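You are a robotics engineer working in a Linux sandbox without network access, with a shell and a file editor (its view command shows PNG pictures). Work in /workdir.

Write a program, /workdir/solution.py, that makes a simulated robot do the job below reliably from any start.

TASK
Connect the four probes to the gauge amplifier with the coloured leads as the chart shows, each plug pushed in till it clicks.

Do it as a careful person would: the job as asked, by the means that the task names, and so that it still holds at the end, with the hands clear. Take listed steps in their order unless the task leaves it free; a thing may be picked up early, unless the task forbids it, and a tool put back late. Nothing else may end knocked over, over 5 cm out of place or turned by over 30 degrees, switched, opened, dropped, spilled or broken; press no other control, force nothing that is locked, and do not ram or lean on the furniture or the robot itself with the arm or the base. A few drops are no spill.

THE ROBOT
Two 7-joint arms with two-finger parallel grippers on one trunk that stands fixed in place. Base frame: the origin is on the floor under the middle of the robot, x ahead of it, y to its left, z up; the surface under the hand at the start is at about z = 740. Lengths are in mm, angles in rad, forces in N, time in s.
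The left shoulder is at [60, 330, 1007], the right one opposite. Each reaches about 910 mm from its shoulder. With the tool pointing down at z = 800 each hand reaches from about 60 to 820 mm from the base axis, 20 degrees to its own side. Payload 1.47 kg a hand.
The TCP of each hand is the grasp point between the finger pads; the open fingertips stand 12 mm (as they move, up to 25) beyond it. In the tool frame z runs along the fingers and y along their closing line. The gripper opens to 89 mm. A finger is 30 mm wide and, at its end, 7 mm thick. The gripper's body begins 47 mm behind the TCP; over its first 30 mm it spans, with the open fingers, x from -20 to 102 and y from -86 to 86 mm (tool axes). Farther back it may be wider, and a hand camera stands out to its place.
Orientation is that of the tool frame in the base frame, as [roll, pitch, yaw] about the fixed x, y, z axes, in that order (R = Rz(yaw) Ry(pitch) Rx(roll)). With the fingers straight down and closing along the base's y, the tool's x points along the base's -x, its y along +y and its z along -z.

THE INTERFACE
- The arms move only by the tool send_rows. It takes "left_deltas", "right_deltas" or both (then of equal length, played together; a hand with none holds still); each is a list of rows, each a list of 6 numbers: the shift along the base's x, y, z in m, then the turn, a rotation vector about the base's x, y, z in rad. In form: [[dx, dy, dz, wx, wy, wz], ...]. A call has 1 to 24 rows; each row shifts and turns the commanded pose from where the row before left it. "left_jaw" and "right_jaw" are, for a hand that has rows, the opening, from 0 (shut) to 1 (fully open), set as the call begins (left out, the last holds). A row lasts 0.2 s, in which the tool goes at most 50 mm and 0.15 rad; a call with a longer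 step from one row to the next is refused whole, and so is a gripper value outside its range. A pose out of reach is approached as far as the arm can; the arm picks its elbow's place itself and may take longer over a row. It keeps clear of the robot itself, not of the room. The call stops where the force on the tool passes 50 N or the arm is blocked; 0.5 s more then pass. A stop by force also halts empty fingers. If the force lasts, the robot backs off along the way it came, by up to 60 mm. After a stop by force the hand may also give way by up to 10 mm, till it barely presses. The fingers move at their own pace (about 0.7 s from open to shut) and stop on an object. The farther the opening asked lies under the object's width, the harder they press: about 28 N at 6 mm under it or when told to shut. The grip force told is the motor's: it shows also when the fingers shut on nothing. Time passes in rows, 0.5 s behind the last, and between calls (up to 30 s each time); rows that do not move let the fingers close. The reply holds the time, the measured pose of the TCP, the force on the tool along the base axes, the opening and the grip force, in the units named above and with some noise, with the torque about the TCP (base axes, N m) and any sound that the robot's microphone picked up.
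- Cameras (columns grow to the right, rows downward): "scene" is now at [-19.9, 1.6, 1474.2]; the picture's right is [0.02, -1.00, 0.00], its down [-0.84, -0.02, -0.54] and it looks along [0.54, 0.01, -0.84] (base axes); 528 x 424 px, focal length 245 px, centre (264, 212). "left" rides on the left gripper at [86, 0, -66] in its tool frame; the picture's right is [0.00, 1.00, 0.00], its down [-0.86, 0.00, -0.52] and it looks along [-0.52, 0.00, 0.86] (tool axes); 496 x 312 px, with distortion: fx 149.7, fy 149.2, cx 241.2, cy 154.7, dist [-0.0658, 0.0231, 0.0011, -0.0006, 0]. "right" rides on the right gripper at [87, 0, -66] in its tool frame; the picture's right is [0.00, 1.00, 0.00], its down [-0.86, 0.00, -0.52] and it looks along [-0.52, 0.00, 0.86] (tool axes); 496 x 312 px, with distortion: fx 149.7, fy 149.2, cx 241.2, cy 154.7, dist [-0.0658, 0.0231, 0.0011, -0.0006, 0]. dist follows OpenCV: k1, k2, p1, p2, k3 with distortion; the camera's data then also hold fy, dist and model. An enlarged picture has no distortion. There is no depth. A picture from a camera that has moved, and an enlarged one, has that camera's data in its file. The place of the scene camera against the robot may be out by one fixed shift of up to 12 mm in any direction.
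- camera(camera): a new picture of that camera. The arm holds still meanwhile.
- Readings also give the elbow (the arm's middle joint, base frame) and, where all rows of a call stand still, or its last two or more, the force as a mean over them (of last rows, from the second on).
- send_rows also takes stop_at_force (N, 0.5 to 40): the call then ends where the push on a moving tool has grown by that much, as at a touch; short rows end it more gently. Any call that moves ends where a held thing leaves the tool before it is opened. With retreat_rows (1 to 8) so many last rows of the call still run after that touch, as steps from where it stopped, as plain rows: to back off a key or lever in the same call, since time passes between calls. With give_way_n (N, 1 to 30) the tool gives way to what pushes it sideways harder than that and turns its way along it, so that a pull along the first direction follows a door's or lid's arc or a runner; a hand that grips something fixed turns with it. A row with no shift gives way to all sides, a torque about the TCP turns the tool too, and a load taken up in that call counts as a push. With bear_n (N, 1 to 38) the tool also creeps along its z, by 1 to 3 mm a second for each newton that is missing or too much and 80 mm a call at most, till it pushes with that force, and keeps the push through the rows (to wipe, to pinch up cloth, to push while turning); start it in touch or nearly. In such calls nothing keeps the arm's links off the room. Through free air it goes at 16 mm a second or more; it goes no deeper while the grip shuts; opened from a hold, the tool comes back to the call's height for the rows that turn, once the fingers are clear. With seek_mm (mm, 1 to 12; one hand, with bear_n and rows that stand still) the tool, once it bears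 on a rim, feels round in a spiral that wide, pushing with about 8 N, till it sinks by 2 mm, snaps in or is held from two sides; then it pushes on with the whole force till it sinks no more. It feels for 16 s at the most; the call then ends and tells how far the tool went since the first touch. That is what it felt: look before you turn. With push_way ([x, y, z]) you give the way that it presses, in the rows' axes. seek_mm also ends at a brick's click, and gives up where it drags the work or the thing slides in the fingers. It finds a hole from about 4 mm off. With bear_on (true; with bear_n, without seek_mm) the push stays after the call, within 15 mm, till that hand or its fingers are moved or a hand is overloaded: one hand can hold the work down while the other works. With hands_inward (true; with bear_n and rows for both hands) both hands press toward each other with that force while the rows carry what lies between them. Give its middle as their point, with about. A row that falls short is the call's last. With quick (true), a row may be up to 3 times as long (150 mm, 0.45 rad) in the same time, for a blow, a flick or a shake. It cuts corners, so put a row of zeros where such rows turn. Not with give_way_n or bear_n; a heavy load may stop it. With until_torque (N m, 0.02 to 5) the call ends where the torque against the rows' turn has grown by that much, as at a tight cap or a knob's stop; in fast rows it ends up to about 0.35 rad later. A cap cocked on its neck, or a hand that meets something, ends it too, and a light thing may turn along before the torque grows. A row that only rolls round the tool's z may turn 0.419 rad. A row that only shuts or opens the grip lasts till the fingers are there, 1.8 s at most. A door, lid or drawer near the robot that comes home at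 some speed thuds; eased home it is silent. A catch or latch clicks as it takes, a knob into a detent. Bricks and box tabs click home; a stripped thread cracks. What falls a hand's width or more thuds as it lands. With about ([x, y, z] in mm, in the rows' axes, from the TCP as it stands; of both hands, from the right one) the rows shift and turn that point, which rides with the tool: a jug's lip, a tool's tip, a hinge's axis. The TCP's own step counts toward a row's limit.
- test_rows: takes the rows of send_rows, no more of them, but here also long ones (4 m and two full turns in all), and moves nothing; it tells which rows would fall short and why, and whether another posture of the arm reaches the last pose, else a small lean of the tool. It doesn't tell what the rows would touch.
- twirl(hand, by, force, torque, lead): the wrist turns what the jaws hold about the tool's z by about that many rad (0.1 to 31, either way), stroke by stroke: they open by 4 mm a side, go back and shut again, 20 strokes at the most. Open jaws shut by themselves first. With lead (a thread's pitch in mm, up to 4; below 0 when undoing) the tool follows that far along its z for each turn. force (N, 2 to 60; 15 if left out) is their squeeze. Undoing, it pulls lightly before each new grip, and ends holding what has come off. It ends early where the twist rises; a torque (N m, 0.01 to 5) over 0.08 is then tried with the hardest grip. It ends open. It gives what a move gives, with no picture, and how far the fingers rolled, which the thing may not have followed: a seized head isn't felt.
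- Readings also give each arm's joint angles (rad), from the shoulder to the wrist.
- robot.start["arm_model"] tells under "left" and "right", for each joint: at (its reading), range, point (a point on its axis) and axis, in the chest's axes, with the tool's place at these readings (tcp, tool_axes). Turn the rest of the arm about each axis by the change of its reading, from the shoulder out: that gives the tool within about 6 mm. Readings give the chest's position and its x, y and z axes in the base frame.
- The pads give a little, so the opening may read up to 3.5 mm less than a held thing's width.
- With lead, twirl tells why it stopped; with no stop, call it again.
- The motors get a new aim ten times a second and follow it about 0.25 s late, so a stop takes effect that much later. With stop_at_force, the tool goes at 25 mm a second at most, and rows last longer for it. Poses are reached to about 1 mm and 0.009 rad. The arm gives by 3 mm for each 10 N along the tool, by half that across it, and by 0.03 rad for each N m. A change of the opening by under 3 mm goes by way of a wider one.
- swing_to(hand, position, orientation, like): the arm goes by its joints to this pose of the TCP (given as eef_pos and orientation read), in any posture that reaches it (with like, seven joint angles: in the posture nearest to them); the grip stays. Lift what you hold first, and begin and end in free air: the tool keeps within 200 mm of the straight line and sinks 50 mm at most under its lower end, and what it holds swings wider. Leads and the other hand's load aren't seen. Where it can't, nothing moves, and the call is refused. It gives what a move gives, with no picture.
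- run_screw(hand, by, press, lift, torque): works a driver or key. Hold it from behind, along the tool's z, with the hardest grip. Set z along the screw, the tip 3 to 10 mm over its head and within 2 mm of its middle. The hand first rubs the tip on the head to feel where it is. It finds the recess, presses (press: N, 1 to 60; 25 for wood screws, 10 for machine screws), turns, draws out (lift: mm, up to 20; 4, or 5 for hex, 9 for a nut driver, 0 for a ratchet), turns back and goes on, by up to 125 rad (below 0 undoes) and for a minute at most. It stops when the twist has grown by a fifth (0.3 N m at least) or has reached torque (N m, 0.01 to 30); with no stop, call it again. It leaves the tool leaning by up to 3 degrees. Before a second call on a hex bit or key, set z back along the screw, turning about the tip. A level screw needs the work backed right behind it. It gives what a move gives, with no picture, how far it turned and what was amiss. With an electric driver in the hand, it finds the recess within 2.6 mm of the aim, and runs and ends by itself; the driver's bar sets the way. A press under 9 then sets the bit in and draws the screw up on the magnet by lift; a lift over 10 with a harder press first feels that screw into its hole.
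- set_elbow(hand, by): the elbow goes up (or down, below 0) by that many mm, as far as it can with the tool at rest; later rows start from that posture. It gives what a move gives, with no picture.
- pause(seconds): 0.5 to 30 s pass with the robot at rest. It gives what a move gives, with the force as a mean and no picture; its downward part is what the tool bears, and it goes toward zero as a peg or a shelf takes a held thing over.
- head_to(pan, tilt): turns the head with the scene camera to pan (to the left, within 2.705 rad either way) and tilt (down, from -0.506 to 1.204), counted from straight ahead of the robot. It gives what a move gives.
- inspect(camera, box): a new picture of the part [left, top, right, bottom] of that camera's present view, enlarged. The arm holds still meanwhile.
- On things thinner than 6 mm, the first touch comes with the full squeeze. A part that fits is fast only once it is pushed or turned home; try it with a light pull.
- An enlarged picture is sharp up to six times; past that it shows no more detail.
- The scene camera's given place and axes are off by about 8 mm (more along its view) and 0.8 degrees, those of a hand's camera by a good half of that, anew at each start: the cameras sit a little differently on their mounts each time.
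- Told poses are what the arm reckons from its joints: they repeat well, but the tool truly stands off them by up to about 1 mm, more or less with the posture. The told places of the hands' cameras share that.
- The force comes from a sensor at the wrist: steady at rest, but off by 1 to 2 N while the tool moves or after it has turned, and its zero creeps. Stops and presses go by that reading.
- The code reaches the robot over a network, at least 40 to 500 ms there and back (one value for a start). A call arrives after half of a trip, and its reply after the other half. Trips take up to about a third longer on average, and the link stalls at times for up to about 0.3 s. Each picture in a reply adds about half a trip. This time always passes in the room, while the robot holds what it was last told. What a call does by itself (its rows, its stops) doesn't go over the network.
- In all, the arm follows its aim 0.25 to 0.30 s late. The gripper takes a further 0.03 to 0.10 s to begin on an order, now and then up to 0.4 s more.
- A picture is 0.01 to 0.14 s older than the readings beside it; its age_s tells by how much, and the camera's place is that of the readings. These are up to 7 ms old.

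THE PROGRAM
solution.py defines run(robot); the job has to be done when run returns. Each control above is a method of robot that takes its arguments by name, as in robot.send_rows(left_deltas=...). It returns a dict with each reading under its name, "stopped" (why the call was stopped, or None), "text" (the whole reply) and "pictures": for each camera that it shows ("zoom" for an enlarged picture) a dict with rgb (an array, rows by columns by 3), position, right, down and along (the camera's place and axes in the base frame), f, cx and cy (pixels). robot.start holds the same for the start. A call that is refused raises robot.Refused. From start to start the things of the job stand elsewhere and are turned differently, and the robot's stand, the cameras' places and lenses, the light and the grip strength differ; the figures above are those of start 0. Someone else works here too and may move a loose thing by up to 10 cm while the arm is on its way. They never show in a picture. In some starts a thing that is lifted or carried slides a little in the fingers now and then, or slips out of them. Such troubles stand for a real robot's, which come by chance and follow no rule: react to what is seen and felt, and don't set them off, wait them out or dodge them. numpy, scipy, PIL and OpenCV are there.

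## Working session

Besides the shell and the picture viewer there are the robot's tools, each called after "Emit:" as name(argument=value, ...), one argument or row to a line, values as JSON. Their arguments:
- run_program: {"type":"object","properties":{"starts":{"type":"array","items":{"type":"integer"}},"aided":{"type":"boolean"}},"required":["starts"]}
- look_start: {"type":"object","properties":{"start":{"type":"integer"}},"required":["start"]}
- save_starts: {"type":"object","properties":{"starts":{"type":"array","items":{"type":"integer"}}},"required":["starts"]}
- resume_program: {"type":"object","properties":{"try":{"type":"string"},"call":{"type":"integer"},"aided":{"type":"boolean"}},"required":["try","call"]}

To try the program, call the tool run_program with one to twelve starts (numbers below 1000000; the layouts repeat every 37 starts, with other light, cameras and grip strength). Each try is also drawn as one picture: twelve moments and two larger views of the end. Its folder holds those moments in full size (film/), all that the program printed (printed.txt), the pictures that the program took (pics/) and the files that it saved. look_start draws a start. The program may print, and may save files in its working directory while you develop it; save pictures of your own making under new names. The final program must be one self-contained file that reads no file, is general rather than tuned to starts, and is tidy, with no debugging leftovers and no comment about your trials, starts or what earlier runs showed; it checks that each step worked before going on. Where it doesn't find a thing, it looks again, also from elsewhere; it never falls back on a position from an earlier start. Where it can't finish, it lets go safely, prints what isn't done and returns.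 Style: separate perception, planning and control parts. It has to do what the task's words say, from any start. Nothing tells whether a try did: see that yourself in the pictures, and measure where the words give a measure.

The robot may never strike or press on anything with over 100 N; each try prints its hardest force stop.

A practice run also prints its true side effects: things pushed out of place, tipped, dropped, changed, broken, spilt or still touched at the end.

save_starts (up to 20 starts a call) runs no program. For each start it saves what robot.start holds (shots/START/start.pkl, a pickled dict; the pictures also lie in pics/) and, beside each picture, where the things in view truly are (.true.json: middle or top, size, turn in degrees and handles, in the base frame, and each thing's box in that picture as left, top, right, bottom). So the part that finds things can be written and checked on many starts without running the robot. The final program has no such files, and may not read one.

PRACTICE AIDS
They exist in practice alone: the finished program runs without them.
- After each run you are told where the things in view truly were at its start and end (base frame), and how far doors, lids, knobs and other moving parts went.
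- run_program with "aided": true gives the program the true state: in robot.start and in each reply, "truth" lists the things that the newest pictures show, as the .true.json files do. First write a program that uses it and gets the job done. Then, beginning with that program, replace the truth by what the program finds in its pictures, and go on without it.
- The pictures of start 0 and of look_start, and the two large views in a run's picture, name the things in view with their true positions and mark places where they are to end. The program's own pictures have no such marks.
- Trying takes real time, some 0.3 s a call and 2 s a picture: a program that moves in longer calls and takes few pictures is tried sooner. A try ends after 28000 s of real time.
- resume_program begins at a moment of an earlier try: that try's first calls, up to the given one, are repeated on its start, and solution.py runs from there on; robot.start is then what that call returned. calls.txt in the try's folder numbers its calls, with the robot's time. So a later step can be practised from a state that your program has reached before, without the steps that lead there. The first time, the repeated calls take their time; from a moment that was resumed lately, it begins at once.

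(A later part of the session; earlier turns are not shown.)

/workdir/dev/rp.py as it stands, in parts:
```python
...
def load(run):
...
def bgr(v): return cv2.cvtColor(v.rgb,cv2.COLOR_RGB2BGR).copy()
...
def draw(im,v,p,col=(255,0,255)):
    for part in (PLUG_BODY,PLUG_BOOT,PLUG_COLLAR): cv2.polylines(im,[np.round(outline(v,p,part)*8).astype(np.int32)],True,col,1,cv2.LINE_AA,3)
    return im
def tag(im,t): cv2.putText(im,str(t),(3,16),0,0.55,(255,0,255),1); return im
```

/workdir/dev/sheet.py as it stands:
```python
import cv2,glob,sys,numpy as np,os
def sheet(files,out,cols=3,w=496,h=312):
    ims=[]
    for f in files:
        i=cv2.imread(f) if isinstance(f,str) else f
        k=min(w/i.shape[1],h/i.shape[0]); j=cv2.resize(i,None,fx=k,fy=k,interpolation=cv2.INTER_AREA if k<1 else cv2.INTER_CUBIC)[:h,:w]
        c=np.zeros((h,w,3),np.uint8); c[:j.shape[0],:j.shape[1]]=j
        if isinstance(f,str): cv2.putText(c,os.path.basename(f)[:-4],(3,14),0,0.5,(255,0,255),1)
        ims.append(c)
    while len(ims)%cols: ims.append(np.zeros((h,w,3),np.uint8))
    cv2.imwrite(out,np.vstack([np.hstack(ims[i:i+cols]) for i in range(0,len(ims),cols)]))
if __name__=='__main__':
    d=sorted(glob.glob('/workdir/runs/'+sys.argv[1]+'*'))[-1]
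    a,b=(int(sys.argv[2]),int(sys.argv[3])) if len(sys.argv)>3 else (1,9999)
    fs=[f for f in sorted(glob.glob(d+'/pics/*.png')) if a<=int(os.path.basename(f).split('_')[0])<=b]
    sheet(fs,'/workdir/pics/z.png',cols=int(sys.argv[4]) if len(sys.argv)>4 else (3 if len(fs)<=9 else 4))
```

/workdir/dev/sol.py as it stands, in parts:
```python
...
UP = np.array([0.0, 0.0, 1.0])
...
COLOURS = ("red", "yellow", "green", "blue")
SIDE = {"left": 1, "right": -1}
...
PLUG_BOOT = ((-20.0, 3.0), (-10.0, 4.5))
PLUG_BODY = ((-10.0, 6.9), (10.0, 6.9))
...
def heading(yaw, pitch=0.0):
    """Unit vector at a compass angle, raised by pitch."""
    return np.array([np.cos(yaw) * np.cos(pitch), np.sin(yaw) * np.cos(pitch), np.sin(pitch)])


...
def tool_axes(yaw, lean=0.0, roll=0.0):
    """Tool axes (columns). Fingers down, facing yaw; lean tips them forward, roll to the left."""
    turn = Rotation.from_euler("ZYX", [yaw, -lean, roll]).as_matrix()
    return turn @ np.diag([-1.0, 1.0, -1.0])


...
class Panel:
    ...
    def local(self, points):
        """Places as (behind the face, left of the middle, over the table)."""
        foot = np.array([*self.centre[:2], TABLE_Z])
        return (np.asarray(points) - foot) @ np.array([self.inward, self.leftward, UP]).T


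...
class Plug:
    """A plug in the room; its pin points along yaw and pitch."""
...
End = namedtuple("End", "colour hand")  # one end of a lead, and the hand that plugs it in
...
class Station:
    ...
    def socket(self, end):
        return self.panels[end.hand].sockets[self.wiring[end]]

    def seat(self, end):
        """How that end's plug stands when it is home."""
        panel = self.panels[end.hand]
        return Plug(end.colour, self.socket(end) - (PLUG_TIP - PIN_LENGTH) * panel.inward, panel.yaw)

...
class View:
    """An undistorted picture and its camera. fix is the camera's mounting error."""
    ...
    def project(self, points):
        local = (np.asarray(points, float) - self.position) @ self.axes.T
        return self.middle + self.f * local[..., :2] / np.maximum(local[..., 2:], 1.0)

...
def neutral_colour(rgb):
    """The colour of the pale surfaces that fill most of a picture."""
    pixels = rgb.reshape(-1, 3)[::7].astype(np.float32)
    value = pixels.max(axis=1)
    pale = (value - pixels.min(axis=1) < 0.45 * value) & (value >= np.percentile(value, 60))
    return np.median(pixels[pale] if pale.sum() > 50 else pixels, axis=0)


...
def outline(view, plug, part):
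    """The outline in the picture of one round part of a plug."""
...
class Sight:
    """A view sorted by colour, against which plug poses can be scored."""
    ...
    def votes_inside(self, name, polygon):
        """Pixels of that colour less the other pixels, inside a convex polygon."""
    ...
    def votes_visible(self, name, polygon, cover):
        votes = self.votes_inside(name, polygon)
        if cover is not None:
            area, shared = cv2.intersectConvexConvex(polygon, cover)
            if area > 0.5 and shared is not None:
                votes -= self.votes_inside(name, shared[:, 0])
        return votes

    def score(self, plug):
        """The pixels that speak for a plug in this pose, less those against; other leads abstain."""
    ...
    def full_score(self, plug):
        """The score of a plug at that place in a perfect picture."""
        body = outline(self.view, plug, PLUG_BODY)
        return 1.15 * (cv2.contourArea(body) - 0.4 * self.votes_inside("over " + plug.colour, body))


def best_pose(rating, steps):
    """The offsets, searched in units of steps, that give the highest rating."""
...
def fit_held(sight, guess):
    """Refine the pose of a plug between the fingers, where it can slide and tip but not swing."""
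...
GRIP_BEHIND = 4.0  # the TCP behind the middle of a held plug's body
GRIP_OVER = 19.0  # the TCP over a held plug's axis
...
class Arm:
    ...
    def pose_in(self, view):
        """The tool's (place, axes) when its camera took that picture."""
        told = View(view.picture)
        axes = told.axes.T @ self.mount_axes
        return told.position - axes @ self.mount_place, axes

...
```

```bash
cd /workdir && cat dev/src/c_station.py dev/src/d_chart.py; cat dev/rp.py dev/sm.py dev/ev.py; python3 dev/sm.py 015; ls runs | tail -14
```

```text
# ======================================================================================
# Perception: the sockets
# ======================================================================================

def find_housings(view):
    """Rough middles of the two blue housings: (probe bridge, amplifier), or None."""
    level = (view.rgb.astype(np.float32) + 4) / (neutral_colour(view.rgb) + 4)
    blueness = level[..., 2] / level[..., 0]
    bluish = ((blueness > 1.27) & (blueness < 3.0) & (level[..., 2] > 0.2)).astype(np.float32)
    step = 4.0
    grid = plane_grid(np.array([620.0, 0.0, TABLE_Z + AMPLIFIER.top]),
                      heading(-np.pi / 2), heading(np.pi), 650, 300, step)
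    mask = ((view.sample(bluish, grid) > 0.5) & view.shows(grid)).astype(np.uint8)
    solid = cv2.morphologyEx(mask, cv2.MORPH_CLOSE, np.ones((5, 5), np.uint8))
    solid = cv2.erode(solid, np.ones((15, 47), np.uint8), borderValue=0)
    count, labels, stats, _ = cv2.connectedComponentsWithStats(solid)
    patches = grid[cv2.morphologyEx(mask, cv2.MORPH_OPEN, np.ones((4, 4), np.uint8)) > 0]
    for label in sorted(range(1, count), key=lambda i: -stats[i, cv2.CC_STAT_AREA]):
        amplifier = grid[labels == label].mean(axis=0)
        apart = np.abs(patches - amplifier)
        bridge = patches[(apart[:, 0] < 70) & (apart[:, 1] > 165) & (apart[:, 1] < 450)]
        if len(bridge) * step ** 2 > 1500:
            return np.percentile(bridge, [5, 95], axis=0).mean(axis=0), amplifier
    return None


def socket_template(shape, step):
    radii, brightness = np.array(shape.rings).T
    half = round(radii[-1] / step)
    fine = (np.mgrid[:4 * (2 * half + 1), :4 * (2 * half + 1)] - 4 * half - 1.5) * step / 4
    ring = np.minimum(np.searchsorted(radii, np.hypot(*fine)), len(radii) - 1)
    return cv2.resize(brightness[ring].astype(np.float32), None, fx=0.25, fy=0.25,
                      interpolation=cv2.INTER_AREA)


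def socket_response(view, panel, around, half_across, half_down, step):
    """How much each place on the panel's face looks like a socket: (response, places)."""
    template = socket_template(panel.shape, step)
    rim = template.shape[0] // 2
    grid = plane_grid(around, -panel.leftward, -UP, half_across + rim * step,
                      half_down + rim * step, step)
    face = view.sample(view.grey, grid) - 100
    window = disc(2 * rim).astype(np.float32)
    template = (template - template[window > 0].mean()) * window
    total, squares, match = (cv2.matchTemplate(image, kernel, cv2.TM_CCORR) for image, kernel
                             in ((face, window), (face ** 2, window), (face, template)))
    contrast = np.sqrt(np.maximum(squares - total ** 2 / window.sum(), 9 * window.sum()))
    places = grid[rim:-rim, rim:-rim]
    return match / (contrast * np.linalg.norm(template)) * view.shows(places, 3), places


def find_panel(view, shape, near):
    """The row of sockets of that shape close to a rough place, or None."""
    guess = Panel(shape, np.array([near[0], near[1], TABLE_Z + shape.height]), 0.0)
    step = 0.5
    response, places = socket_response(view, guess, guess.centre, 180, 70, step)
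    response = cv2.GaussianBlur(cv2.dilate(response, np.ones((3, 7), np.uint8)), (0, 0), 1.0)
    middles = plane_grid(guess.centre, guess.leftward, guess.inward, 70, 45, 1.0)
    best_score, best = 0.4, None
    for yaw in np.radians(np.arange(-12, 12.1, 1.0)):
        offsets = Panel(shape, np.zeros(3), yaw).sockets
        on_face = view.on_plane(view.project(middles[:, :, None] + offsets),
                                guess.centre, guess.inward)
        cells = (places[0, 0] - on_face)[..., :0:-1] / step
        scores = ndimage.map_coordinates(response, np.moveaxis(cells, -1, 0), order=1).mean(axis=2)
        if scores.max() > best_score:
            best_score = scores.max()
            best = Panel(shape, middles[np.unravel_index(scores.argmax(), scores.shape)], yaw)
    return best


def sight_sockets(view, panel, radius):
    """Pixels of the sockets seen within radius of where they are expected: {index: pixel}."""
    step = 0.25
    sightings = {}
    for index, socket in enumerate(panel.sockets):
        response, places = socket_response(view, panel, socket, radius, radius, step)
        peak = np.unravel_index(response.argmax(), response.shape)
        inside = all(0 < i < n - 1 for i, n in zip(peak, response.shape))
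        if inside and response[peak] > 0.6:
            near = tuple(slice(i - 1, i + 2) for i in peak)
            weights = response[near] - response[near].min() + 1e-6
            sightings[index] = view.project(np.average(places[near].reshape(-1, 3), axis=0,
                                                       weights=weights.ravel()))
    return sightings


def calibrate(pictures, panel):
    """Fit a hand camera's mounting error and the panel's place to pictures from several sides.

    Returns (fix, panel, number of sightings, their typical misfit in mm).
    """
    shape = panel.shape
    panel = find_panel(View(pictures[0]), shape, panel.centre) or panel
    state = np.r_[np.zeros(6), panel.centre, panel.yaw]

    def misfit(state, sightings):
        sockets = Panel(shape, state[6:9], state[9]).sockets
        errors = []
        for picture, seen in zip(pictures, sightings):
            view = View(picture, state[:6])
            errors += [(view.project(sockets[i]) - pixel) * np.linalg.norm(sockets[i] - view.position)
                       / view.f for i, pixel in seen.items()]
        return np.ravel(errors)

    def residuals(state, sightings):
        errors = misfit(state, sightings) / 0.4
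        return np.r_[errors / (1 + (errors / 3) ** 2) ** 0.35, state[:3] / 4, state[3:6] / 0.008,
                     (state[8] - TABLE_Z - shape.height) / 0.4]

    for radius in (16, 6, 3):
        panel = Panel(shape, state[6:9], state[9])
        sightings = [sight_sockets(View(p, state[:6]), panel, radius) for p in pictures]
        state = least_squares(residuals, state, args=(sightings,), x_scale="jac").x
    errors = misfit(state, sightings)
    spread = np.sqrt(np.mean(errors ** 2)) if errors.size else np.inf
    return state[:6], Panel(shape, state[6:9], state[9]), errors.size // 2, spread


def align_camera(pictures, rough_panels, panels):
    """The scene camera's mounting error, from its pictures of panels whose place is now known."""
    sightings = [sight_sockets(View(p), rough, 6) for p, rough in zip(pictures, rough_panels)]

    def residuals(fix):
        errors = [View(picture, fix).project(panel.sockets[i]) - pixel
                  for picture, panel, seen in zip(pictures, panels, sightings)
                  for i, pixel in seen.items()]
        return np.r_[np.ravel(errors), fix[:3] / 10, fix[3:] / 0.014]

    return least_squares(residuals, np.zeros(6), x_scale="jac").x


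# ======================================================================================
# Perception: the chart
# ======================================================================================

def word_image(patch):
    """Dark writing on a pale patch, cut to its outline and brought to a standard size."""
    pale, dark = np.percentile(patch, [90, 2])
    ink = np.clip((pale - patch) / max(pale - dark, 1.0), 0, 1).astype(np.float32)
    rows, columns = np.nonzero(ink > 0.5)
    if pale - dark < 15 or len(rows) < 20:
        return None
    word = ink[rows.min():rows.max() + 1, columns.min():columns.max() + 1]
    return cv2.GaussianBlur(cv2.resize(word, (96, 28), interpolation=cv2.INTER_AREA), (0, 0), 1.2)


def likeness(word, other):
    """How alike two words are in the quarter where they differ most (1: the same)."""
    if word is None or other is None:
        return 0.0
    roomy = cv2.copyMakeBorder(other, 1, 1, 3, 3, cv2.BORDER_REPLICATE)
    return min(cv2.matchTemplate(roomy[:, x:x + 30], word[:, x:x + 24], cv2.TM_CCOEFF_NORMED).max()
               for x in range(0, 96, 24))


def socket_labels(view, panel):
    """The word printed over each socket."""
    over, half_width, half_height = panel.shape.label
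    grids = [plane_grid(socket + over * UP, -panel.leftward, -UP, half_width, half_height, 0.2)
             for socket in panel.sockets]
    return [word_image(view.sample(view.grey, grid)) for grid in grids]


def chart_rows(view, near):
    """For each coloured bar on the leaning chart near a place: (its ends, the words at its ends)."""
    step = 0.7
    grid = plane_grid(near, heading(-np.pi / 2), -heading(0.0, np.radians(60)), 420, 230, step)
    maps = colour_maps(view.rgb, neutral_colour(view.rgb))
    grey = view.sample(view.grey, grid)
    visible = view.shows(grid)
    paper = cv2.blur(cv2.dilate(grey, np.ones((31, 31), np.uint8)), (15, 15))
    _, _, boxes, _ = cv2.connectedComponentsWithStats((grey > 0.8 * paper).astype(np.uint8),
                                                      connectivity=4)
    boxes = [b[:4] for b in boxes if 65 < b[2] * step < 150 and 28 < b[3] * step < 75]

    def word_beside(column, row):
        for x, y, w, h in boxes:
            if x < column < x + w and y < row < y + h:
                patch = grey[y:y + h, x:x + w].copy()
                pale = np.percentile(patch, 90)
                parts, _ = ndimage.label(np.pad(patch < 0.75 * pale, 1, constant_values=True))
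                patch[(parts == parts[0, 0])[1:-1, 1:-1]] = pale
                return word_image(patch)
        return None

    rows = {}
    for colour in COLOURS:
        mask = ((view.sample(maps[colour], grid) > 0.5) & visible).astype(np.uint8)
        _, _, bars, middles = cv2.connectedComponentsWithStats(mask)
        for (x, _, w, h, _), (_, row) in zip(bars[1:], middles[1:]):
            if 110 < w * step < 260 and h * step < 30:
                words = word_beside(x - 0.25 * w, row), word_beside(x + 1.25 * w, row)
                if all(word is not None for word in words):
                    rows[colour] = grid[int(row), [x, x + w - 1]], words
    return rows


def match_labels(words, label_sets):
    """For each word of the chart, the index of the socket that bears it; None if unsure."""
    table = np.max([[[likeness(word, label) for label in labels] for word in words]
                    for labels in label_sets], axis=0)
    rows, indices = linear_sum_assignment(table, maximize=True)
    sure = table[rows, indices].min() > 0.5 and np.array_equal(indices, table.argmax(axis=1))
    return [int(i) for i in indices] if sure else None


"""offline helpers: load(run) -> (log, job with station measured)"""
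import pickle,glob,sys
sys.path.insert(0,'/workdir/dev')
import sol
from sol import *
from sheet import sheet
np.set_printoptions(suppress=True,precision=2,linewidth=170)
class Replay:
    class Refused(Exception): pass
    def __init__(s,log): s.log=log; s.start=log[0][2]; s.i=0
    def __getattr__(s,n):
        def f(**k):
            j=s.i+1
            if n=='send_rows' and s.log[j][0]!=n: return s.last
            while s.log[j][0]!=n: j+=1
            s.i=j
            if n=='send_rows': s.last=s.log[j][2]
            return s.log[j][2]
        return f
def load(run):
    d=sorted(glob.glob('/workdir/runs/'+run))[-1]
    log=pickle.load(open(d+'/rec.pkl','rb'))
    sol.print=lambda *a,**k:None
    job=Job(Replay(log))
    try:
        P,W,F=pickle.load(open(d+'/st.pkl','rb'))
        job.station=Station({h:Panel(PROBES if n=='probes' else AMPLIFIER,c,y) for h,(n,c,y) in P.items()},{End(*e):i for e,i in W.items()})
        job.scene.fix=F['scene']
        for h in SIDE: job.hands[h].camera.fix=F[h]
    except FileNotFoundError:
        for h in job.hands.values(): h.park()
        job.find_station()
        pickle.dump(({h:(p.shape.name,p.centre,p.yaw) for h,p in job.station.panels.items()},{tuple(e):i for e,i in job.station.wiring.items()},{'scene':job.scene.fix,**{h:job.hands[h].camera.fix for h in SIDE}}),open(d+'/st.pkl','wb'))
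    sol.print=print
    def view(i):
        n,k,r=log[i]; c=k['camera']
        return View(r['pictures'].get('zoom') or r['pictures'][c],job.scene.fix if c=='scene' else job.hands[c].camera.fix)
    return log,job,view
BGR={'red':(0,0,255),'yellow':(0,255,255),'green':(0,255,0),'blue':(255,80,0),'black':(90,90,90)}
def bgr(v): return cv2.cvtColor(v.rgb,cv2.COLOR_RGB2BGR).copy()
def maps(s): return np.clip(sum(s.maps[c][...,None]*np.array(v) for c,v in BGR.items()),0,255).astype(np.uint8)
def draw(im,v,p,col=(255,0,255)):
    for part in (PLUG_BODY,PLUG_BOOT,PLUG_COLLAR): cv2.polylines(im,[np.round(outline(v,p,part)*8).astype(np.int32)],True,col,1,cv2.LINE_AA,3)
    return im
def tag(im,t): cv2.putText(im,str(t),(3,16),0,0.55,(255,0,255),1); return im
"""summary of logs: sm.py 015"""
import glob,sys,re
for d in sorted(glob.glob(f'/workdir/runs/{sys.argv[1]}*/log.txt'),key=lambda d:int(re.search(r'start(\d+)',d)[1])):
    out=[]
    for l in open(d):
        w=l.split()
        if len(w)<2: continue
        if w[1]!='DBG': out.append('!['+' '.join(w[:1]+(w[6:] if 'end:' in w else w[1:]))[:70]+']')
        elif w[2]=='---': out.append('|'+w[3][0]+w[4][0].upper()+('<'+w[6][0] if w[5]=='for' else ''))
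        elif w[2]=='shift': out.append('c' if ' 4.0 ' in l else 's')
        elif w[2]=='rake': out.append('r')
        elif w[2]=='push': out.append('+' if w[-1]=='True' else '-' if w[-2]=='True' else '.')
    s=int(re.search(r'start(\d+)',d)[1]); print(s,f'({s%37})',''.join(out).replace('All four leads are connected as the chart shows.','OK'))
"""ev.py run:call ... : shows the last hand picture before each call, and the readings"""
from rp import *
ims=[];C={}
for a in sys.argv[1:]:
    r,i=a.split(':'); i=int(i)
    if r not in C: C[r]=load('*_start'+r)
    log,job,view=C[r]
    while log[i][0]!='send_rows' and not (log[i][0]=='inspect' and log[i][1]['camera']!='scene'): i-=1
    j=max(j for j in range(i+1) if log[j][0]=='inspect'); ims.append(tag(bgr(view(j)),f'{r}:{j}'))
    if i!=j:
        n,k,x=log[i]; h='left' if 'left_deltas' in k else 'right'; d=np.array(k[h+'_deltas'])
        print(a,h,'cmd',(d.sum(0)[:3]*1000).round(1),'loc',job.station.panels[h].local(x[h+'_eef_pos']).round(1),np.array(x[h+'_eef_pos'])[:2].round(),'yaw',round(np.degrees(wrap(x[h+'_orientation'][2]-np.pi))),'F',x[h+'_wrist_force'],'T',x[h+'_torque'],'j4',x[h+'_joint angles'][3],(x['stopped'] or '')[:17],len(d))
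sheet(ims,'/workdir/pics/z.png',4,400,252)
38 (1) |gRr|bLr|bL+|gL+|gRs|rR+|bR+|rL+|gR+|yR+|yL+![196 OK]
40 (3) |gL+|rRs|rLs|bR+|bL+|rL+|gRs|gR+|rR+|yL+|yR+![203 OK]
41 (4) |rLr|gRr|gL+|rR+|gRs|gR+|rL--+|bL+|bR+|yR+|yL+![207 OK]
45 (8) |rLr![37 something is under the fingers.]|rRs|gLr![59 something is under the fingers.]|rLr![68 something is under the fingers.]|gLr|yR+|rL<gs|rRr|gLs|gR![141 something is under the fingers.]|gR![150 something is under the fingers.]|gR+|yLs![175 something is under the fingers.]|yLc|bL+|yL+|rL+|gL.+|bR<rs|rR+|bR+![306 OK]
47 (10) |rRr|rL+|gL+|gR+|bL+|rR+|bR+|yL+|yR+![176 OK]
48 (11) |bL+|gLs|rL+|rR+|gR+|bR+|gL+|yR+|yL+![178 OK]
53 (16) |bLr|rLr|bRs|rR+|bR+|bLs|gL+|rL+|gR.+|bL+|yR.+|yL+![212 OK]
54 (17) |bLc|bL.+|rRs|rLc|rRs|rL+|rR.+|bRc|bR+|gR+|gL.+|yR+|yL+![239 OK]
61 (24) |gL+|rL+|bL+|gRs![87 something is under the fingers.]|gRs![97 something is under the fingers.]|gRc![108 something is under the fingers.]|yR![117 something is under the fingers.]|yR![126 something is under the fingers.]|yR![135 something is under the fingers.]|yL+|rRc|rRs|bR+|rR+|gR+|yR+![250 OK]
66 (29) |rRr|bLr|gLs|bLs|bL+|gLs|rL+|gL+|yL+|bR<rs|bR.+|rR+|gR+|yR+![238 OK]
72 (35) |bLr|bRs![47 the right arm stopped short.]|bRs|bR+|gR.+|rR+|bLs|bLc|rL+|gL+|yR+|yL+|bL+![227 OK]
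73 (36) |rLr![37 something is under the fingers.]|rLr|bRs|yR+|bR+|rR+|gL+|gR+|rL<bs|bL+|yL+|rL...........+![260 Not done: no loose plug is in sight that can be handled. Still to ]
014_start3
015_start38
015_start40
015_start41
015_start45
015_start47
015_start48
015_start53
015_start54
015_start61
015_start66
015_start72
015_start73
016_start0
```

```bash
cd /workdir && ls runs/015_start41 runs/015_start41/film; cat runs/015_start73/log.txt | cut -c1-170
```

```text
runs/015_start41:
calls.txt
film
film.png
log.txt
pics
printed.txt
rec.pkl
solution.py
st.pkl

runs/015_start41/film:
00_0s.png
01_17s.png
02_42s.png
03_55s.png
04_77s.png
05_99s.png
06_129s.png
07_162s.png
08_210s.png
09_254s.png
10_322s.png
11_393s.png
16 DBG cal left [ -2.959  -2.14  -11.72    0.003   0.009  -0.001] [504.9  89.9 846.1] 20 0.08
27 DBG cal right [3.01  0.481 6.035 0.003 0.01  0.005] [ 506.5 -207.5  792.2] 25 0.13
31 DBG [ -2.303   2.93  -19.44   -0.005   0.008  -0.002] [0, 1, 3, 2, 2, 0, 1, 4]
33 DBG --- red left None 8 8 48
35 DBG close [471.4 127.9 747. ] [-0.5 -0.5  0. ] 89 1 0.8
35 DBG rake [473.  33. 768.] [-91.  -0.  -0.]
37 The red lead, left end: something is under the fingers.
42 DBG --- red left None 8 8 71
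44 DBG close [471.4 128.7 747. ] [-0.6  0.3  0. ] 90 2 0.8
44 DBG rake [472.  22. 768.] [-89.  -0.  -0.]
53 DBG --- blue right None 8 8 98
55 DBG close [ 431.1 -257.3  747. ] [-0.1 -1.1  0. ] 281 -3 0.79
55 DBG shift [-1.  4. 22.] 14.0 [-28. -21.   0.]
58 DBG take [0.8 0.1 0.1] 14.1 [0.9 0.2 2.7]
65 DBG --- yellow right None 8 8 121
67 DBG close [ 374.6 -363.3  747. ] [-0.5 -1.8  0. ] 277 -4 0.83
70 DBG take [-0.   0.7  0.4] 14.1 [-0.1  0.   0. ]
72 DBG held [2.8 1.7 0.1] 2.1 0.81 13.5
74 DBG push [-26.8  91.3  70.1] [-16.5  -1.8   7.8] False True
78 DBG seated [-1.4  0.5 -1.6] 2.0 0.86
81 DBG --- blue right None 7 7 152
83 DBG close [ 406.7 -277.2  747. ] [-0.3 -1.   0. ] 272 -3 0.79
86 DBG take [-0.3  0.1 -0.5] 14.1 [ 0.1  0.1 -0.1]
88 DBG held [ 2.1  1.7 -0.4] 0.3 0.8 14.1
90 DBG push [-23.4 -93.   71.2] [-11.3  -0.4   5.9] False True
94 DBG seated [ 0.6  0.2 -0.8] -0.9 0.85
97 DBG --- red right None 6 6 182
99 DBG close [ 485.8 -431.2  747. ] [ 0.2 -2.1  0. ] 275 -3 0.79
102 DBG take [0.2 0.4 0.3] 13.5 [0.  0.1 0.1]
105 DBG held [ 3.4  1.4 -1.4] -0.2 0.82 13.5
107 DBG push [-24.7  -1.1  71.8] [-9.3 -0.9  1.7] False True
111 DBG seated [ 0.3  0.3 -1.3] -0.6 0.86
114 DBG --- green left None 5 5 215
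116 DBG close [362.2 236.5 747. ] [-0.6  1.1  0. ] 88 2 0.74
119 DBG take [0.8 0.6 0.3] 14.1 [ 0.2 -0.2  0.2]
121 DBG held [ 1.3 -0.6 -0.5] -0.1 0.84 14.1
123 DBG push [-22.8 -78.1 125.2] [-10.4   2.9   3.5] False True
127 DBG seated [-0.4 -0.3  0. ] -0.6 0.85
130 DBG --- green right None 4 4 246
132 DBG close [ 236. -329.  747.] [-2.1 -2.1  0. ] 231 -3 0.71
135 DBG take [ 0.4 -0.   0.1] 14.1 [ 0.1  0.2 -0.1]
138 DBG held [ 4.8  1.2 -2.3] -1.1 0.8 14.1
140 DBG push [-26.   44.6  72.9] [-9.3 -1.9  0. ] False True
144 DBG seated [-0.2  0.3 -0.9] -2.1 0.86
147 DBG --- red left for blue 3 3 280
149 DBG close [428.4 117.6 747. ] [-0.6 -0.2  0. ] 73 2 0.78
149 DBG shift [-1. -4. 22.] 14.0 [-65.  47.   0.]
152 DBG take [-0.1  0.5  0.1] 14.1 [0.3 0.1 0.1]
159 DBG --- blue left None 3 3 303
161 DBG close [420.2 179.7 747. ] [0.1 1.5 0. ] 64 1 0.73
164 DBG take [-0.1 -0.5  0.5] 14.1 [ 0.2 -0.1  0.1]
166 DBG held [ 0.2 -0.4 -0.3] -1.0 0.85 13.5
168 DBG push [-22.8 -26.  125.6] [-12.5   1.2   4.7] False True
172 DBG seated [-0.6 -0.4  0.7] -0.8 0.9
175 DBG --- yellow left None 2 2 334
177 DBG close [257.9 208.5 747. ] [-1.3  2.   0. ] 47 0 0.81
180 DBG take [0.6 0.5 0.7] 14.1 [-0.1  0.   0.4]
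182 DBG held [-1.6 -0.4 -0.6] -0.4 0.84 14.1
184 DBG push [-20.8  25.9 126. ] [-14.3   2.4   5.9] False True
188 DBG seated [-0.  -0.6  0.2] 0.8 0.89
191 DBG --- red left None 1 1 363
193 DBG close [346.8 131.3 747. ] [-5.6  0.9  0. ] 117 -15 0.51
197 DBG take [ 0.2 -0.1 -0.1] 13.5 [0.  0.1 0. ]
200 DBG held [ 4.6 -0.3  0.6] -16.3 0.64 13.5
202 DBG push [-28.6  78.1 120. ] [-7.2 -1.3  0.7] False False
203 DBG push [-27.3  78.1 120.3] [-11.9  -0.9   2.9] False False
206 DBG held [ 1.9 -0.7  1.9] -18.4 0.57 13.5
208 DBG push [-28.2  78.  118.9] [-9.4  0.7  1.7] False False
209 DBG push [-25.7  78.  119. ] [-8.9  0.   1.9] False False
212 DBG held [ 2.  -0.4  3.1] -13.7 0.54 13.5
214 DBG push [-27.1  78.2 121.6] [-12.2   0.3   2.6] False False
215 DBG push [-24.9  78.2 121.3] [-13.6   1.1   3.5] False False
218 DBG held [ 2.5 -0.4  1.7] -16.1 0.64 13.5
220 DBG push [-30.8  77.7 118.2] [-16.3   1.9   7.6] False False
221 DBG push [-30.5  77.7 118.3] [-23.7   3.1  10.9] False False
224 DBG held [ 3.1 -0.3  1.4] -16.4 0.64 13.5
226 DBG push [-28.6  78.7 119.6] [-6.9 -2.5 -1. ] False False
227 DBG push [-27.4  78.5 119.7] [-10.4  -2.5   0.6] False False
230 DBG held [ 0.4 -0.6  2.3] -15.1 0.7 13.5
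232 DBG push [-26.4  77.8 119.2] [-12.    3.8   2.5] False False
233 DBG push [-23.   77.8 119.1] [-9.   3.2  0.7] False True
237 DBG seated [ 1.1 -0.5 -1. ] 0.8 0.85
239 DBG seated [ 0.1 -0.7 -0.4] 3.1 0.83
239 DBG seated [-0.  -0.3  0.3] -1.0 0.85
239 DBG seated [-0.1  0.7 -0.1] -0.1 0.77
239 DBG seated [0.2 0.4 0.2] 1.6 0.83
240 DBG seated [ 4.  -1.7 -2.9] 14.0 0.83
240 DBG seated [-1.6 -0.6  0.2] 7.7 0.86
240 DBG seated [-0.4 -0.3  1.1] -0.3 0.78
240 DBG seated [2.7 0.2 0.1] 22.9 0.79
260 Not done: no loose plug is in sight that can be handled. Still to be plugged in: the red lead at the amplifier.
```

```bash
cd /workdir/dev && cat > t20.py <<'EOF'
from rp import *
log,job,view=load('015_start73')
h=job.hands['left']
ims=[tag(bgr(view(193)),193)]
neutral=Sight(view(193)).neutral
for i in (200,206,218,230,237):
    v=view(i); im=bgr(v)
    if i<237:
        place,axes=h.pose_in(v)
        t=Rotation.from_matrix(axes@tool_axes(0.0).T).as_euler('ZYX')
        g=Plug('red',place+axes@[-GRIP_BEHIND,0,GRIP_OVER],t[0],-t[1])
        p=fit_held(Sight(v,neutral),g); draw(im,v,p,(0,255,0))
        s=v.project(job.station.socket(End('red','left'))); cv2.circle(im,tuple(int(x) for x in s),3,(255,0,255),1)
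    ims.append(tag(im,i))
sheet(ims,'/workdir/pics/z.png',3,496,312)
for i in range(200,234):
    n,k,r=log[i]
    if n=='send_rows':
        d=np.array(k['left_deltas']); print(i,(d.sum(0)[:3]*1000).round(1),job.station.panels['left'].local(r['left_eef_pos']).round(1),round(np.degrees(r['left_orientation'][1]),1),r['left_wrist_force'],r['left_torque'],r['left_finger_gap'],r['left_grip_force'])
EOF
python3 t20.py
```

```text
201 [ 1.8  1.3 -4.2] [-45.3  78.6 121.5] 16.3 [0.3, -1.2, -2.6] [0.16, -0.03, 0.07] 13.5 25.7
202 [20.  0.  0.] [-28.6  78.1 120. ] 15.9 [-7.2, -1.3, 0.7] [-0.05, 0.03, -0.03] 13.5 26.1
203 [3. 0. 0.] [-27.3  78.1 120.3] 15.8 [-11.9, -0.9, 2.9] [0.0, 0.05, -0.01] 13.5 25.6
204 [-4.4 -0.3 -1.2] [-27.4  78.  120.1] 16.2 [-0.9, -0.4, -0.7] [-0.01, 0.05, 0.0] 13.5 25.5
205 [-28.6   0.2   1.2] [-55.6  78.7 121.6] 16.2 [0.1, -0.2, -0.4] [0.01, 0.03, 0.02] 13.5 25.4
207 [12.1 -0.  -1.2] [-43.9  78.4 119.8] 18.4 [-0.3, -0.1, -0.4] [0.0, -0.03, 0.0] 13.5 26.0
208 [20.  0.  0.] [-28.2  78.  118.9] 18.0 [-9.4, 0.7, 1.7] [-0.03, 0.05, 0.03] 13.5 26.0
209 [3. 0. 0.] [-25.7  78.  119. ] 18.0 [-8.9, 0.0, 1.9] [0.01, 0.08, 0.02] 13.5 26.1
210 [-5.2 -0.7 -1.4] [-25.7  78.  118.8] 18.4 [2.1, -0.9, -1.9] [0.02, 0.03, -0.01] 13.5 25.9
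211 [-27.8   0.6   1.4] [-55.   78.4 119.7] 18.4 [0.3, -0.3, 0.1] [0.03, 0.07, 0.01] 13.5 26.1
213 [12.9 -0.   2.9] [-41.   79.1 122.6] 13.8 [-0.1, -0.1, -0.3] [-0.02, 0.0, -0.01] 13.5 25.7
214 [20.  0.  0.] [-27.1  78.2 121.6] 13.3 [-12.2, 0.3, 2.6] [0.06, 0.04, 0.04] 13.5 25.7
215 [3. 0. 0.] [-24.9  78.2 121.3] 13.3 [-13.6, 1.1, 3.5] [-0.01, 0.08, 0.03] 13.5 25.4
216 [-5.8 -0.2 -1.3] [-24.6  78.2 121. ] 13.8 [-1.1, -0.2, -1.1] [0.0, 0.05, -0.01] 13.5 25.8
217 [-27.2   0.2   1.3] [-52.   78.6 122.9] 13.8 [0.1, 0.1, -0.2] [-0.01, 0.03, 0.0] 13.5 25.9
219 [ 8.4 -0.2 -4.4] [-43.8  78.  118.4] 16.0 [0.0, 0.1, -0.1] [-0.03, 0.02, 0.0] 13.5 26.9
220 [20.  0.  0.] [-30.8  77.7 118.2] 15.6 [-16.3, 1.9, 7.6] [0.05, 0.03, 0.08] 13.5 26.1
221 [3. 0. 0.] [-30.5  77.7 118.3] 15.4 [-23.7, 3.1, 10.9] [0.03, 0.04, 0.09] 13.5 25.5
222 [-9.9 -0.8 -0.2] [-30.5  78.  119.5] 16.1 [-1.3, 0.6, 2.3] [0.04, -0.08, 0.04] 13.5 26.0
223 [-23.1   0.7   0.2] [-54.2  78.1 117.7] 16.0 [0.2, -0.2, -0.2] [0.03, 0.02, 0.01] 13.5 25.8
225 [9.9 2.7 3.3] [-44.6  80.2 121.1] 16.5 [0.0, -0.4, -0.4] [0.04, -0.01, 0.01] 13.5 25.8
226 [20.  0.  0.] [-28.6  78.7 119.6] 16.0 [-6.9, -2.5, -1.0] [-0.09, 0.1, -0.11] 13.5 25.9
227 [3. 0. 0.] [-27.4  78.5 119.7] 15.9 [-10.4, -2.5, 0.6] [0.0, 0.12, -0.04] 13.5 26.0
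228 [-6.1 -2.4 -1.3] [-27.4  78.3 119.4] 16.5 [2.7, -1.2, -2.2] [-0.03, 0.03, -0.02] 13.5 25.6
229 [-26.9   2.3   1.3] [-55.4  80.4 120.8] 16.5 [0.1, 0.0, -0.2] [-0.03, 0.02, 0.02] 13.5 26.6
231 [14.3 -4.3  0.4] [-41.5  76.6 122. ] 15.3 [0.1, -0.3, -0.4] [0.01, 0.02, 0.03] 13.5 25.4
232 [20.  0.  0.] [-26.4  77.8 119.2] 14.6 [-12.0, 3.8, 2.5] [0.05, 0.07, 0.13] 13.5 25.9
233 [3. 0. 0.] [-23.   77.8 119.1] 14.6 [-9.0, 3.2, 0.7] [0.05, 0.09, 0.1] 13.5 26.5
```

View /workdir/pics/z.png

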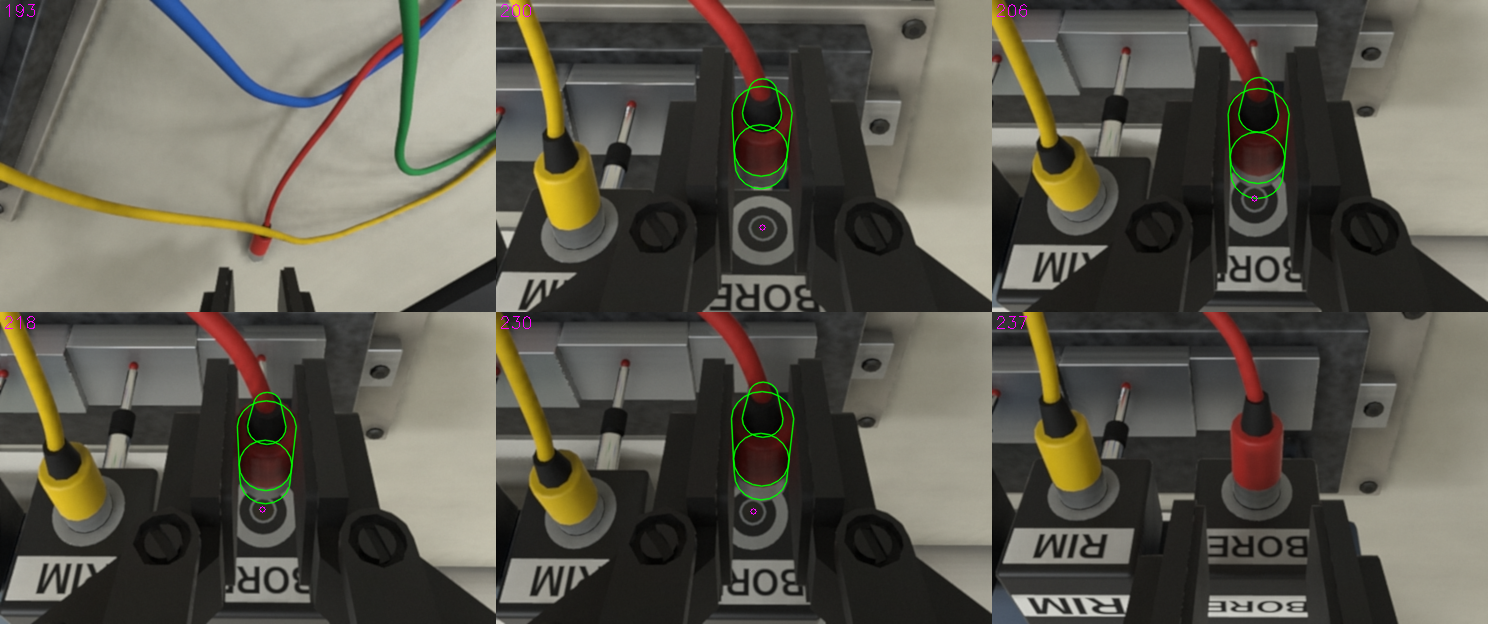

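```bash
cd /workdir/dev && cat > held_set.py <<'EOF'
"""collects first in-hand pictures with what the click told: held.pkl"""
from rp import *
import re
out=[]
for d in sorted(glob.glob('/workdir/runs/'+sys.argv[1]+'*')):
    log,job,view=load(d.split('/')[-1])
    L=[l.split() for l in open(d+'/log.txt')]
    for n,w in enumerate(L):
        if len(w)>4 and w[2]=='---': end=End(w[3],w[4])
        if len(w)>2 and w[2]=='close': close=int(w[0])
        if len(w)>2 and w[2]=='take': take=int(w[0])
        if len(w)>2 and w[2]=='held' and L[n-1][2]=='take':
            i=int(w[0]); h=job.hands[end.hand]; v=view(i); place,axes=h.pose_in(v)
            t=Rotation.from_matrix(axes@tool_axes(0.0).T).as_euler('ZYX')
            click=None
            for m in L[n+1:]:
                if m[2]!='push': break
                if m[-1]=='True':
                    r=log[int(m[0])][2]; A=Rotation.from_euler('xyz',r[end.hand+'_orientation']).as_matrix()
                    click=((job.station.seat(end).centre-np.array(r[end.hand+'_eef_pos']))@A-[-GRIP_BEHIND,0,GRIP_OVER])*[-1,1,-1]
            out.append(dict(run=d[-2:],i=i,colour=end.colour,hand=end.hand,pic=v.picture,fix=h.camera.fix,neutral=neutral_colour(view(close).rgb),place=place,axes=axes,yaw=t[0],lean=-t[1],click=click,up=766-log[take][2][end.hand+'_eef_pos'][2]))
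pickle.dump(out,open('held_'+sys.argv[1]+'.pkl','wb')); print(len(out))
EOF
time python3 held_set.py 015
cat > t21.py <<'EOF'
from rp import *
D=pickle.load(open('held_015.pkl','rb'))
def run(score,label,show=False):
    R=[];ims=[]
    for d in D:
        s=Sight(View(d['pic'],d['fix']),d['neutral'])
        if score: s.score=lambda p,s=s:score(s,p)
        g=Plug(d['colour'],d['place']+d['axes']@[-GRIP_BEHIND,0,GRIP_OVER],d['yaw'],d['lean'])
        p=fit_held(s,g); o=(p.centre-g.centre)@d['axes']*[-1,1,-1]
        c=d['click'] if d['click'] is not None else np.full(3,np.nan)
        R.append([*(o-c),o[2]-d['up'],np.degrees(p.pitch-g.pitch),p.score,*c])
        if show:
            im=draw(bgr(s.view),s.view,p,(0,255,0)) if show>1 else bgr(s.view); x,y=s.view.project(g.centre).astype(int)
            im=im[max(y-80,0):y+80,x-55:x+55]; im=(255*(im/255)**0.7).astype(np.uint8)
            ims.append(tag(im,f"{o[2]-d['up']:.1f} {np.degrees(p.pitch-g.pitch):.0f}"))
    R=np.array(R); print(label,'\n med',np.nanmedian(R,0),'\n sd ',np.nanstd(R,0),'\n p5 ',np.nanpercentile(R,3,axis=0),'\n p95',np.nanpercentile(R,97,axis=0))
    for c in COLOURS:
        print('  ',c,[np.round(np.median([r[3] for r,d in zip(R,D) if d['colour']==c and d['hand']==h]),1) for h in SIDE],end='')
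    print()
    if show: sheet([ims[k] for k in np.argsort(-abs(R[:,3]))[:24]],'/workdir/pics/z.png',8,165,240)
    return R
if __name__=='__main__':
    run(None,'now',2)
    def s2(s,p):
        body,boot=outline(s.view,p,PLUG_BODY),outline(s.view,p,PLUG_BOOT)
        return s.votes_visible(p.colour,body,boot)+s.votes_inside('black',boot)-0.5*(s.votes_inside(p.colour,boot)+cv2.contourArea(boot))
    run(s2,'own colour against boot')
EOF
time python3 t21.py
```

```text
96
now 
 med [ 0.66  0.05 -0.48 -0.68 -0.29  0.84  0.41 -0.1  -0.14] 
 sd  [0.93 0.36 0.61 0.83 2.13 0.05 1.36 0.65 0.72] 
 p5  [-1.17 -0.61 -1.76 -2.17 -4.25  0.78 -1.75 -0.89 -1.62] 
 p95 [2.75 0.72 0.4  0.65 1.82 0.9  3.12 1.19 1.11]
   red [np.float64(-0.2), np.float64(-1.4)]   yellow [np.float64(-0.1), np.float64(-0.6)]   green [np.float64(-0.9), np.float64(-1.5)]   blue [np.float64(-0.1), np.float64(-1.2)]
own colour against boot 
 med [ 1.08  0.05 -0.97 -1.05  0.1   0.79  0.41 -0.1  -0.14] 
 sd  [0.98 0.36 0.68 0.88 2.13 0.05 1.36 0.65 0.72] 
 p5  [-0.7  -0.6  -2.27 -2.62 -2.01  0.73 -1.75 -0.89 -1.62] 
 p95 [3.22 0.69 0.18 0.42 2.31 0.85 3.12 1.19 1.11]
   red [np.float64(-0.8), np.float64(-2.0)]   yellow [np.float64(-0.3), np.float64(-1.0)]   green [np.float64(-1.4), np.float64(-2.0)]   blue [np.float64(-0.4), np.float64(-1.6)]
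real	0m24.919s
user	0m24.199s
sys	0m0.906s

real	0m15.467s
user	0m14.050s
sys	0m1.623s
```

View /workdir/pics/z.png

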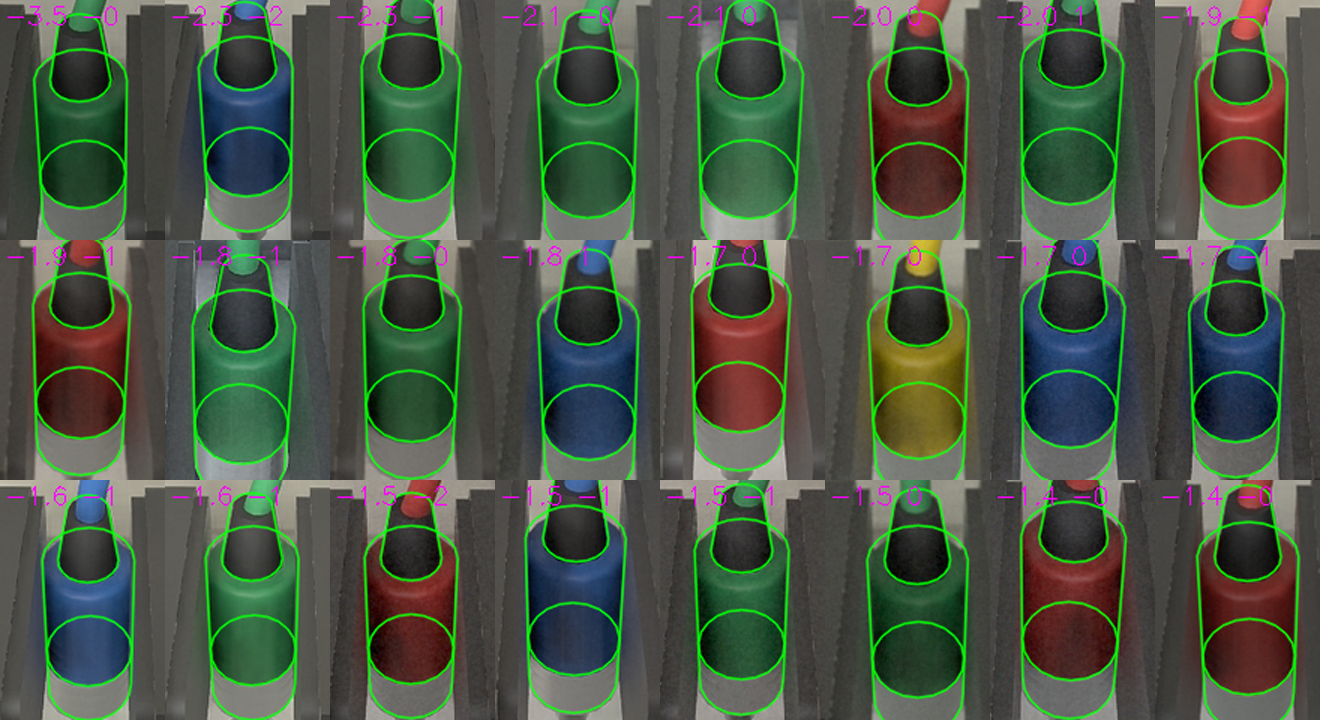

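```bash
cd /workdir/dev && cat > t22.py <<'EOF'
import t21
from t21 import *
def make(w,usual_up):
    def fit(sight, guess):
        size = sight.full_score(guess)
        ways = np.array([heading(guess.yaw), heading(guess.yaw + np.pi / 2), UP])
        usual = np.array([3.0, 1.0, usual_up, 0.1])
        def moved(x): return replace(guess, centre=guess.centre + x[:3] @ ways, pitch=guess.pitch + x[3])
        def rating(x):
            p=moved(x)
            return (sight.score(p)-w*sight.votes_inside(p.colour,outline(sight.view,p,PLUG_BOOT))) / size - 0.01 * np.sum(np.sqrt(1 + (x / usual) ** 2))
        rough = max((np.array([along, 0, 0, pitch]) for along in range(-15, 16, 3) for pitch in (-0.4, -0.2, 0.0, 0.2, 0.4)), key=rating)
        plug = moved(rough + best_pose(lambda x: rating(rough + x), usual))
        return replace(plug, score=sight.score(plug) / size)
    return fit
for w,u in ((0.5,2),(0.5,1.2),(0.3,1.2),(0.5,0.8)):
    t21.fit_held=make(w,u); R=run(None,f'{w} {u}')
    print([(d['run'],d['colour'],r[3:5].round(1).tolist()) for r,d in zip(R,D) if abs(r[3]+26.5*np.radians(r[4]))>2])
EOF
python3 t22.py
```

```text
0.5 2 
 med [ 0.64  0.03 -0.45 -0.64 -0.1   0.84  0.41 -0.1  -0.14] 
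 sd  [0.96 0.36 0.69 0.89 2.16 0.05 1.36 0.65 0.72] 
 p5  [-1.16 -0.62 -1.75 -2.4  -2.54  0.78 -1.75 -0.89 -1.62] 
 p95 [2.68 0.7  0.74 0.9  1.61 0.9  3.12 1.19 1.11]
   red [np.float64(-0.0), np.float64(-1.4)]   yellow [np.float64(-0.1), np.float64(-0.4)]   green [np.float64(-0.9), np.float64(-1.7)]   blue [np.float64(-0.1), np.float64(-0.9)]
[('40', 'blue', [0.8, 3.0]), ('41', 'green', [-2.5, -0.8]), ('45', 'green', [-1.8, -0.7]), ('47', 'red', [-1.3, -1.9]), ('47', 'blue', [-2.4, -0.5]), ('54', 'red', [-0.3, -6.3]), ('61', 'blue', [-1.9, -0.5]), ('61', 'red', [-1.8, -0.8]), ('66', 'blue', [-0.4, -5.9]), ('66', 'red', [-2.4, -0.4]), ('66', 'green', [-2.0, -0.2]), ('72', 'green', [-3.4, -0.0]), ('73', 'green', [-2.1, -0.2]), ('73', 'red', [2.0, -17.9])]
0.5 1.2 
 med [ 0.25  0.03 -0.29 -0.34 -0.23  0.83  0.41 -0.1  -0.14] 
 sd  [0.9  0.36 0.56 0.67 2.14 0.05 1.36 0.65 0.72] 
 p5  [-1.49 -0.61 -1.26 -1.64 -3.3   0.77 -1.75 -0.89 -1.62] 
 p95 [2.08 0.73 0.82 0.81 1.51 0.9  3.12 1.19 1.11]
   red [np.float64(-0.1), np.float64(-0.4)]   yellow [np.float64(-0.2), np.float64(-0.3)]   green [np.float64(-0.6), np.float64(-1.0)]   blue [np.float64(-0.1), np.float64(-0.8)]
[('40', 'blue', [0.7, 3.1]), ('41', 'green', [-1.8, -1.4]), ('47', 'blue', [-1.6, -1.0]), ('54', 'red', [-0.1, -6.4]), ('66', 'blue', [0.1, -6.5]), ('66', 'red', [-1.5, -1.1]), ('72', 'green', [-2.9, -0.4]), ('73', 'red', [0.9, -17.4])]
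0.3 1.2 
 med [ 0.23  0.03 -0.26 -0.35 -0.32  0.84  0.41 -0.1  -0.14] 
 sd  [0.86 0.36 0.52 0.62 2.15 0.05 1.36 0.65 0.72] 
 p5  [-1.43 -0.6  -1.03 -1.49 -3.71  0.77 -1.75 -0.89 -1.62] 
 p95 [2.04 0.75 0.98 0.86 1.99 0.9  3.12 1.19 1.11]
   red [np.float64(0.1), np.float64(-0.4)]   yellow [np.float64(-0.2), np.float64(-0.2)]   green [np.float64(-0.7), np.float64(-1.1)]   blue [np.float64(-0.2), np.float64(-0.6)]
[('38', 'green', [-0.9, -3.3]), ('41', 'green', [-1.8, -1.4]), ('47', 'blue', [-1.6, -1.1]), ('54', 'red', [0.7, -6.3]), ('66', 'blue', [-0.1, -6.1]), ('73', 'red', [0.9, -17.3])]
0.5 0.8 
 med [ 0.05  0.03 -0.12 -0.19 -0.28  0.83  0.41 -0.1  -0.14] 
 sd  [0.95 0.36 0.57 0.5  2.18 0.05 1.36 0.65 0.72] 
 p5  [-1.72 -0.6  -0.99 -1.03 -3.64  0.77 -1.75 -0.89 -1.62] 
 p95 [1.81 0.72 1.07 0.67 1.69 0.9  3.12 1.19 1.11]
   red [np.float64(0.0), np.float64(0.0)]   yellow [np.float64(-0.2), np.float64(-0.0)]   green [np.float64(-0.3), np.float64(-0.6)]   blue [np.float64(-0.1), np.float64(-0.6)]
[('41', 'green', [-1.1, -2.0]), ('54', 'red', [0.1, -6.3]), ('66', 'blue', [0.1, -6.4]), ('72', 'green', [-1.5, -2.2]), ('73', 'red', [0.8, -17.4])]
```

```bash
cd /workdir && python3 - <<'EOF'
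import glob,re,numpy as np
for d in sorted(glob.glob('runs/015*/log.txt')):
    for l in open(d):
        if 'DBG close' in l:
            a=re.findall(r'\[([^\]]*)\]',l); o=np.array(a[1].split(),float); w=l.split()
            if np.linalg.norm(o)>3.5 or float(w[-1])<0.62 or abs(int(w[-2]))>9: print(d[9:16],l.strip())
EOF
ls runs/016_start0; ls dev; cat runs/016_start0/calls.txt | cut -c1-200
```

```text
start47 64 DBG close [502.6 216.6 747. ] [ 0.3 -0.   0. ] 86 1 0.56
start54 142 DBG close [ 475.4 -355.2  747. ] [38. 18.  0.] 302 13 0.85
start66 70 DBG close [399.  141.5 747. ] [3.7 1.1 0. ] 73 0 0.95
start73 193 DBG close [346.8 131.3 747. ] [-5.6  0.9  0. ] 117 -15 0.51
calls.txt
film
film.png
log.txt
pics
printed.txt
rec.pkl
solution.py
ba0.py
build.sh
dbg.py
e1.py
e2.py
e3.py
e4.py
e5.py
e6.py
e7.py
e8.py
ev.py
held_015.pkl
held_set.py
lib.py
rp.py
sheet.py
sm.py
sol.py
src
t1.py
t2.py
t20.py
t21.py
t22.py
t3.py
t4.py
t5.py
t6.py
t7.py
t8.py
v015.py
v1.py
1 2.8 s send_rows
2 5.5 s send_rows
3 6.9 s head_to
4 7.1 s camera
5 10.4 s send_rows
6 10.6 s inspect
7 14.6 s send_rows
8 14.8 s inspect
9 18.8 s send_rows
10 19.0 s inspect
11 20.6 s send_rows
12 20.8 s inspect
```

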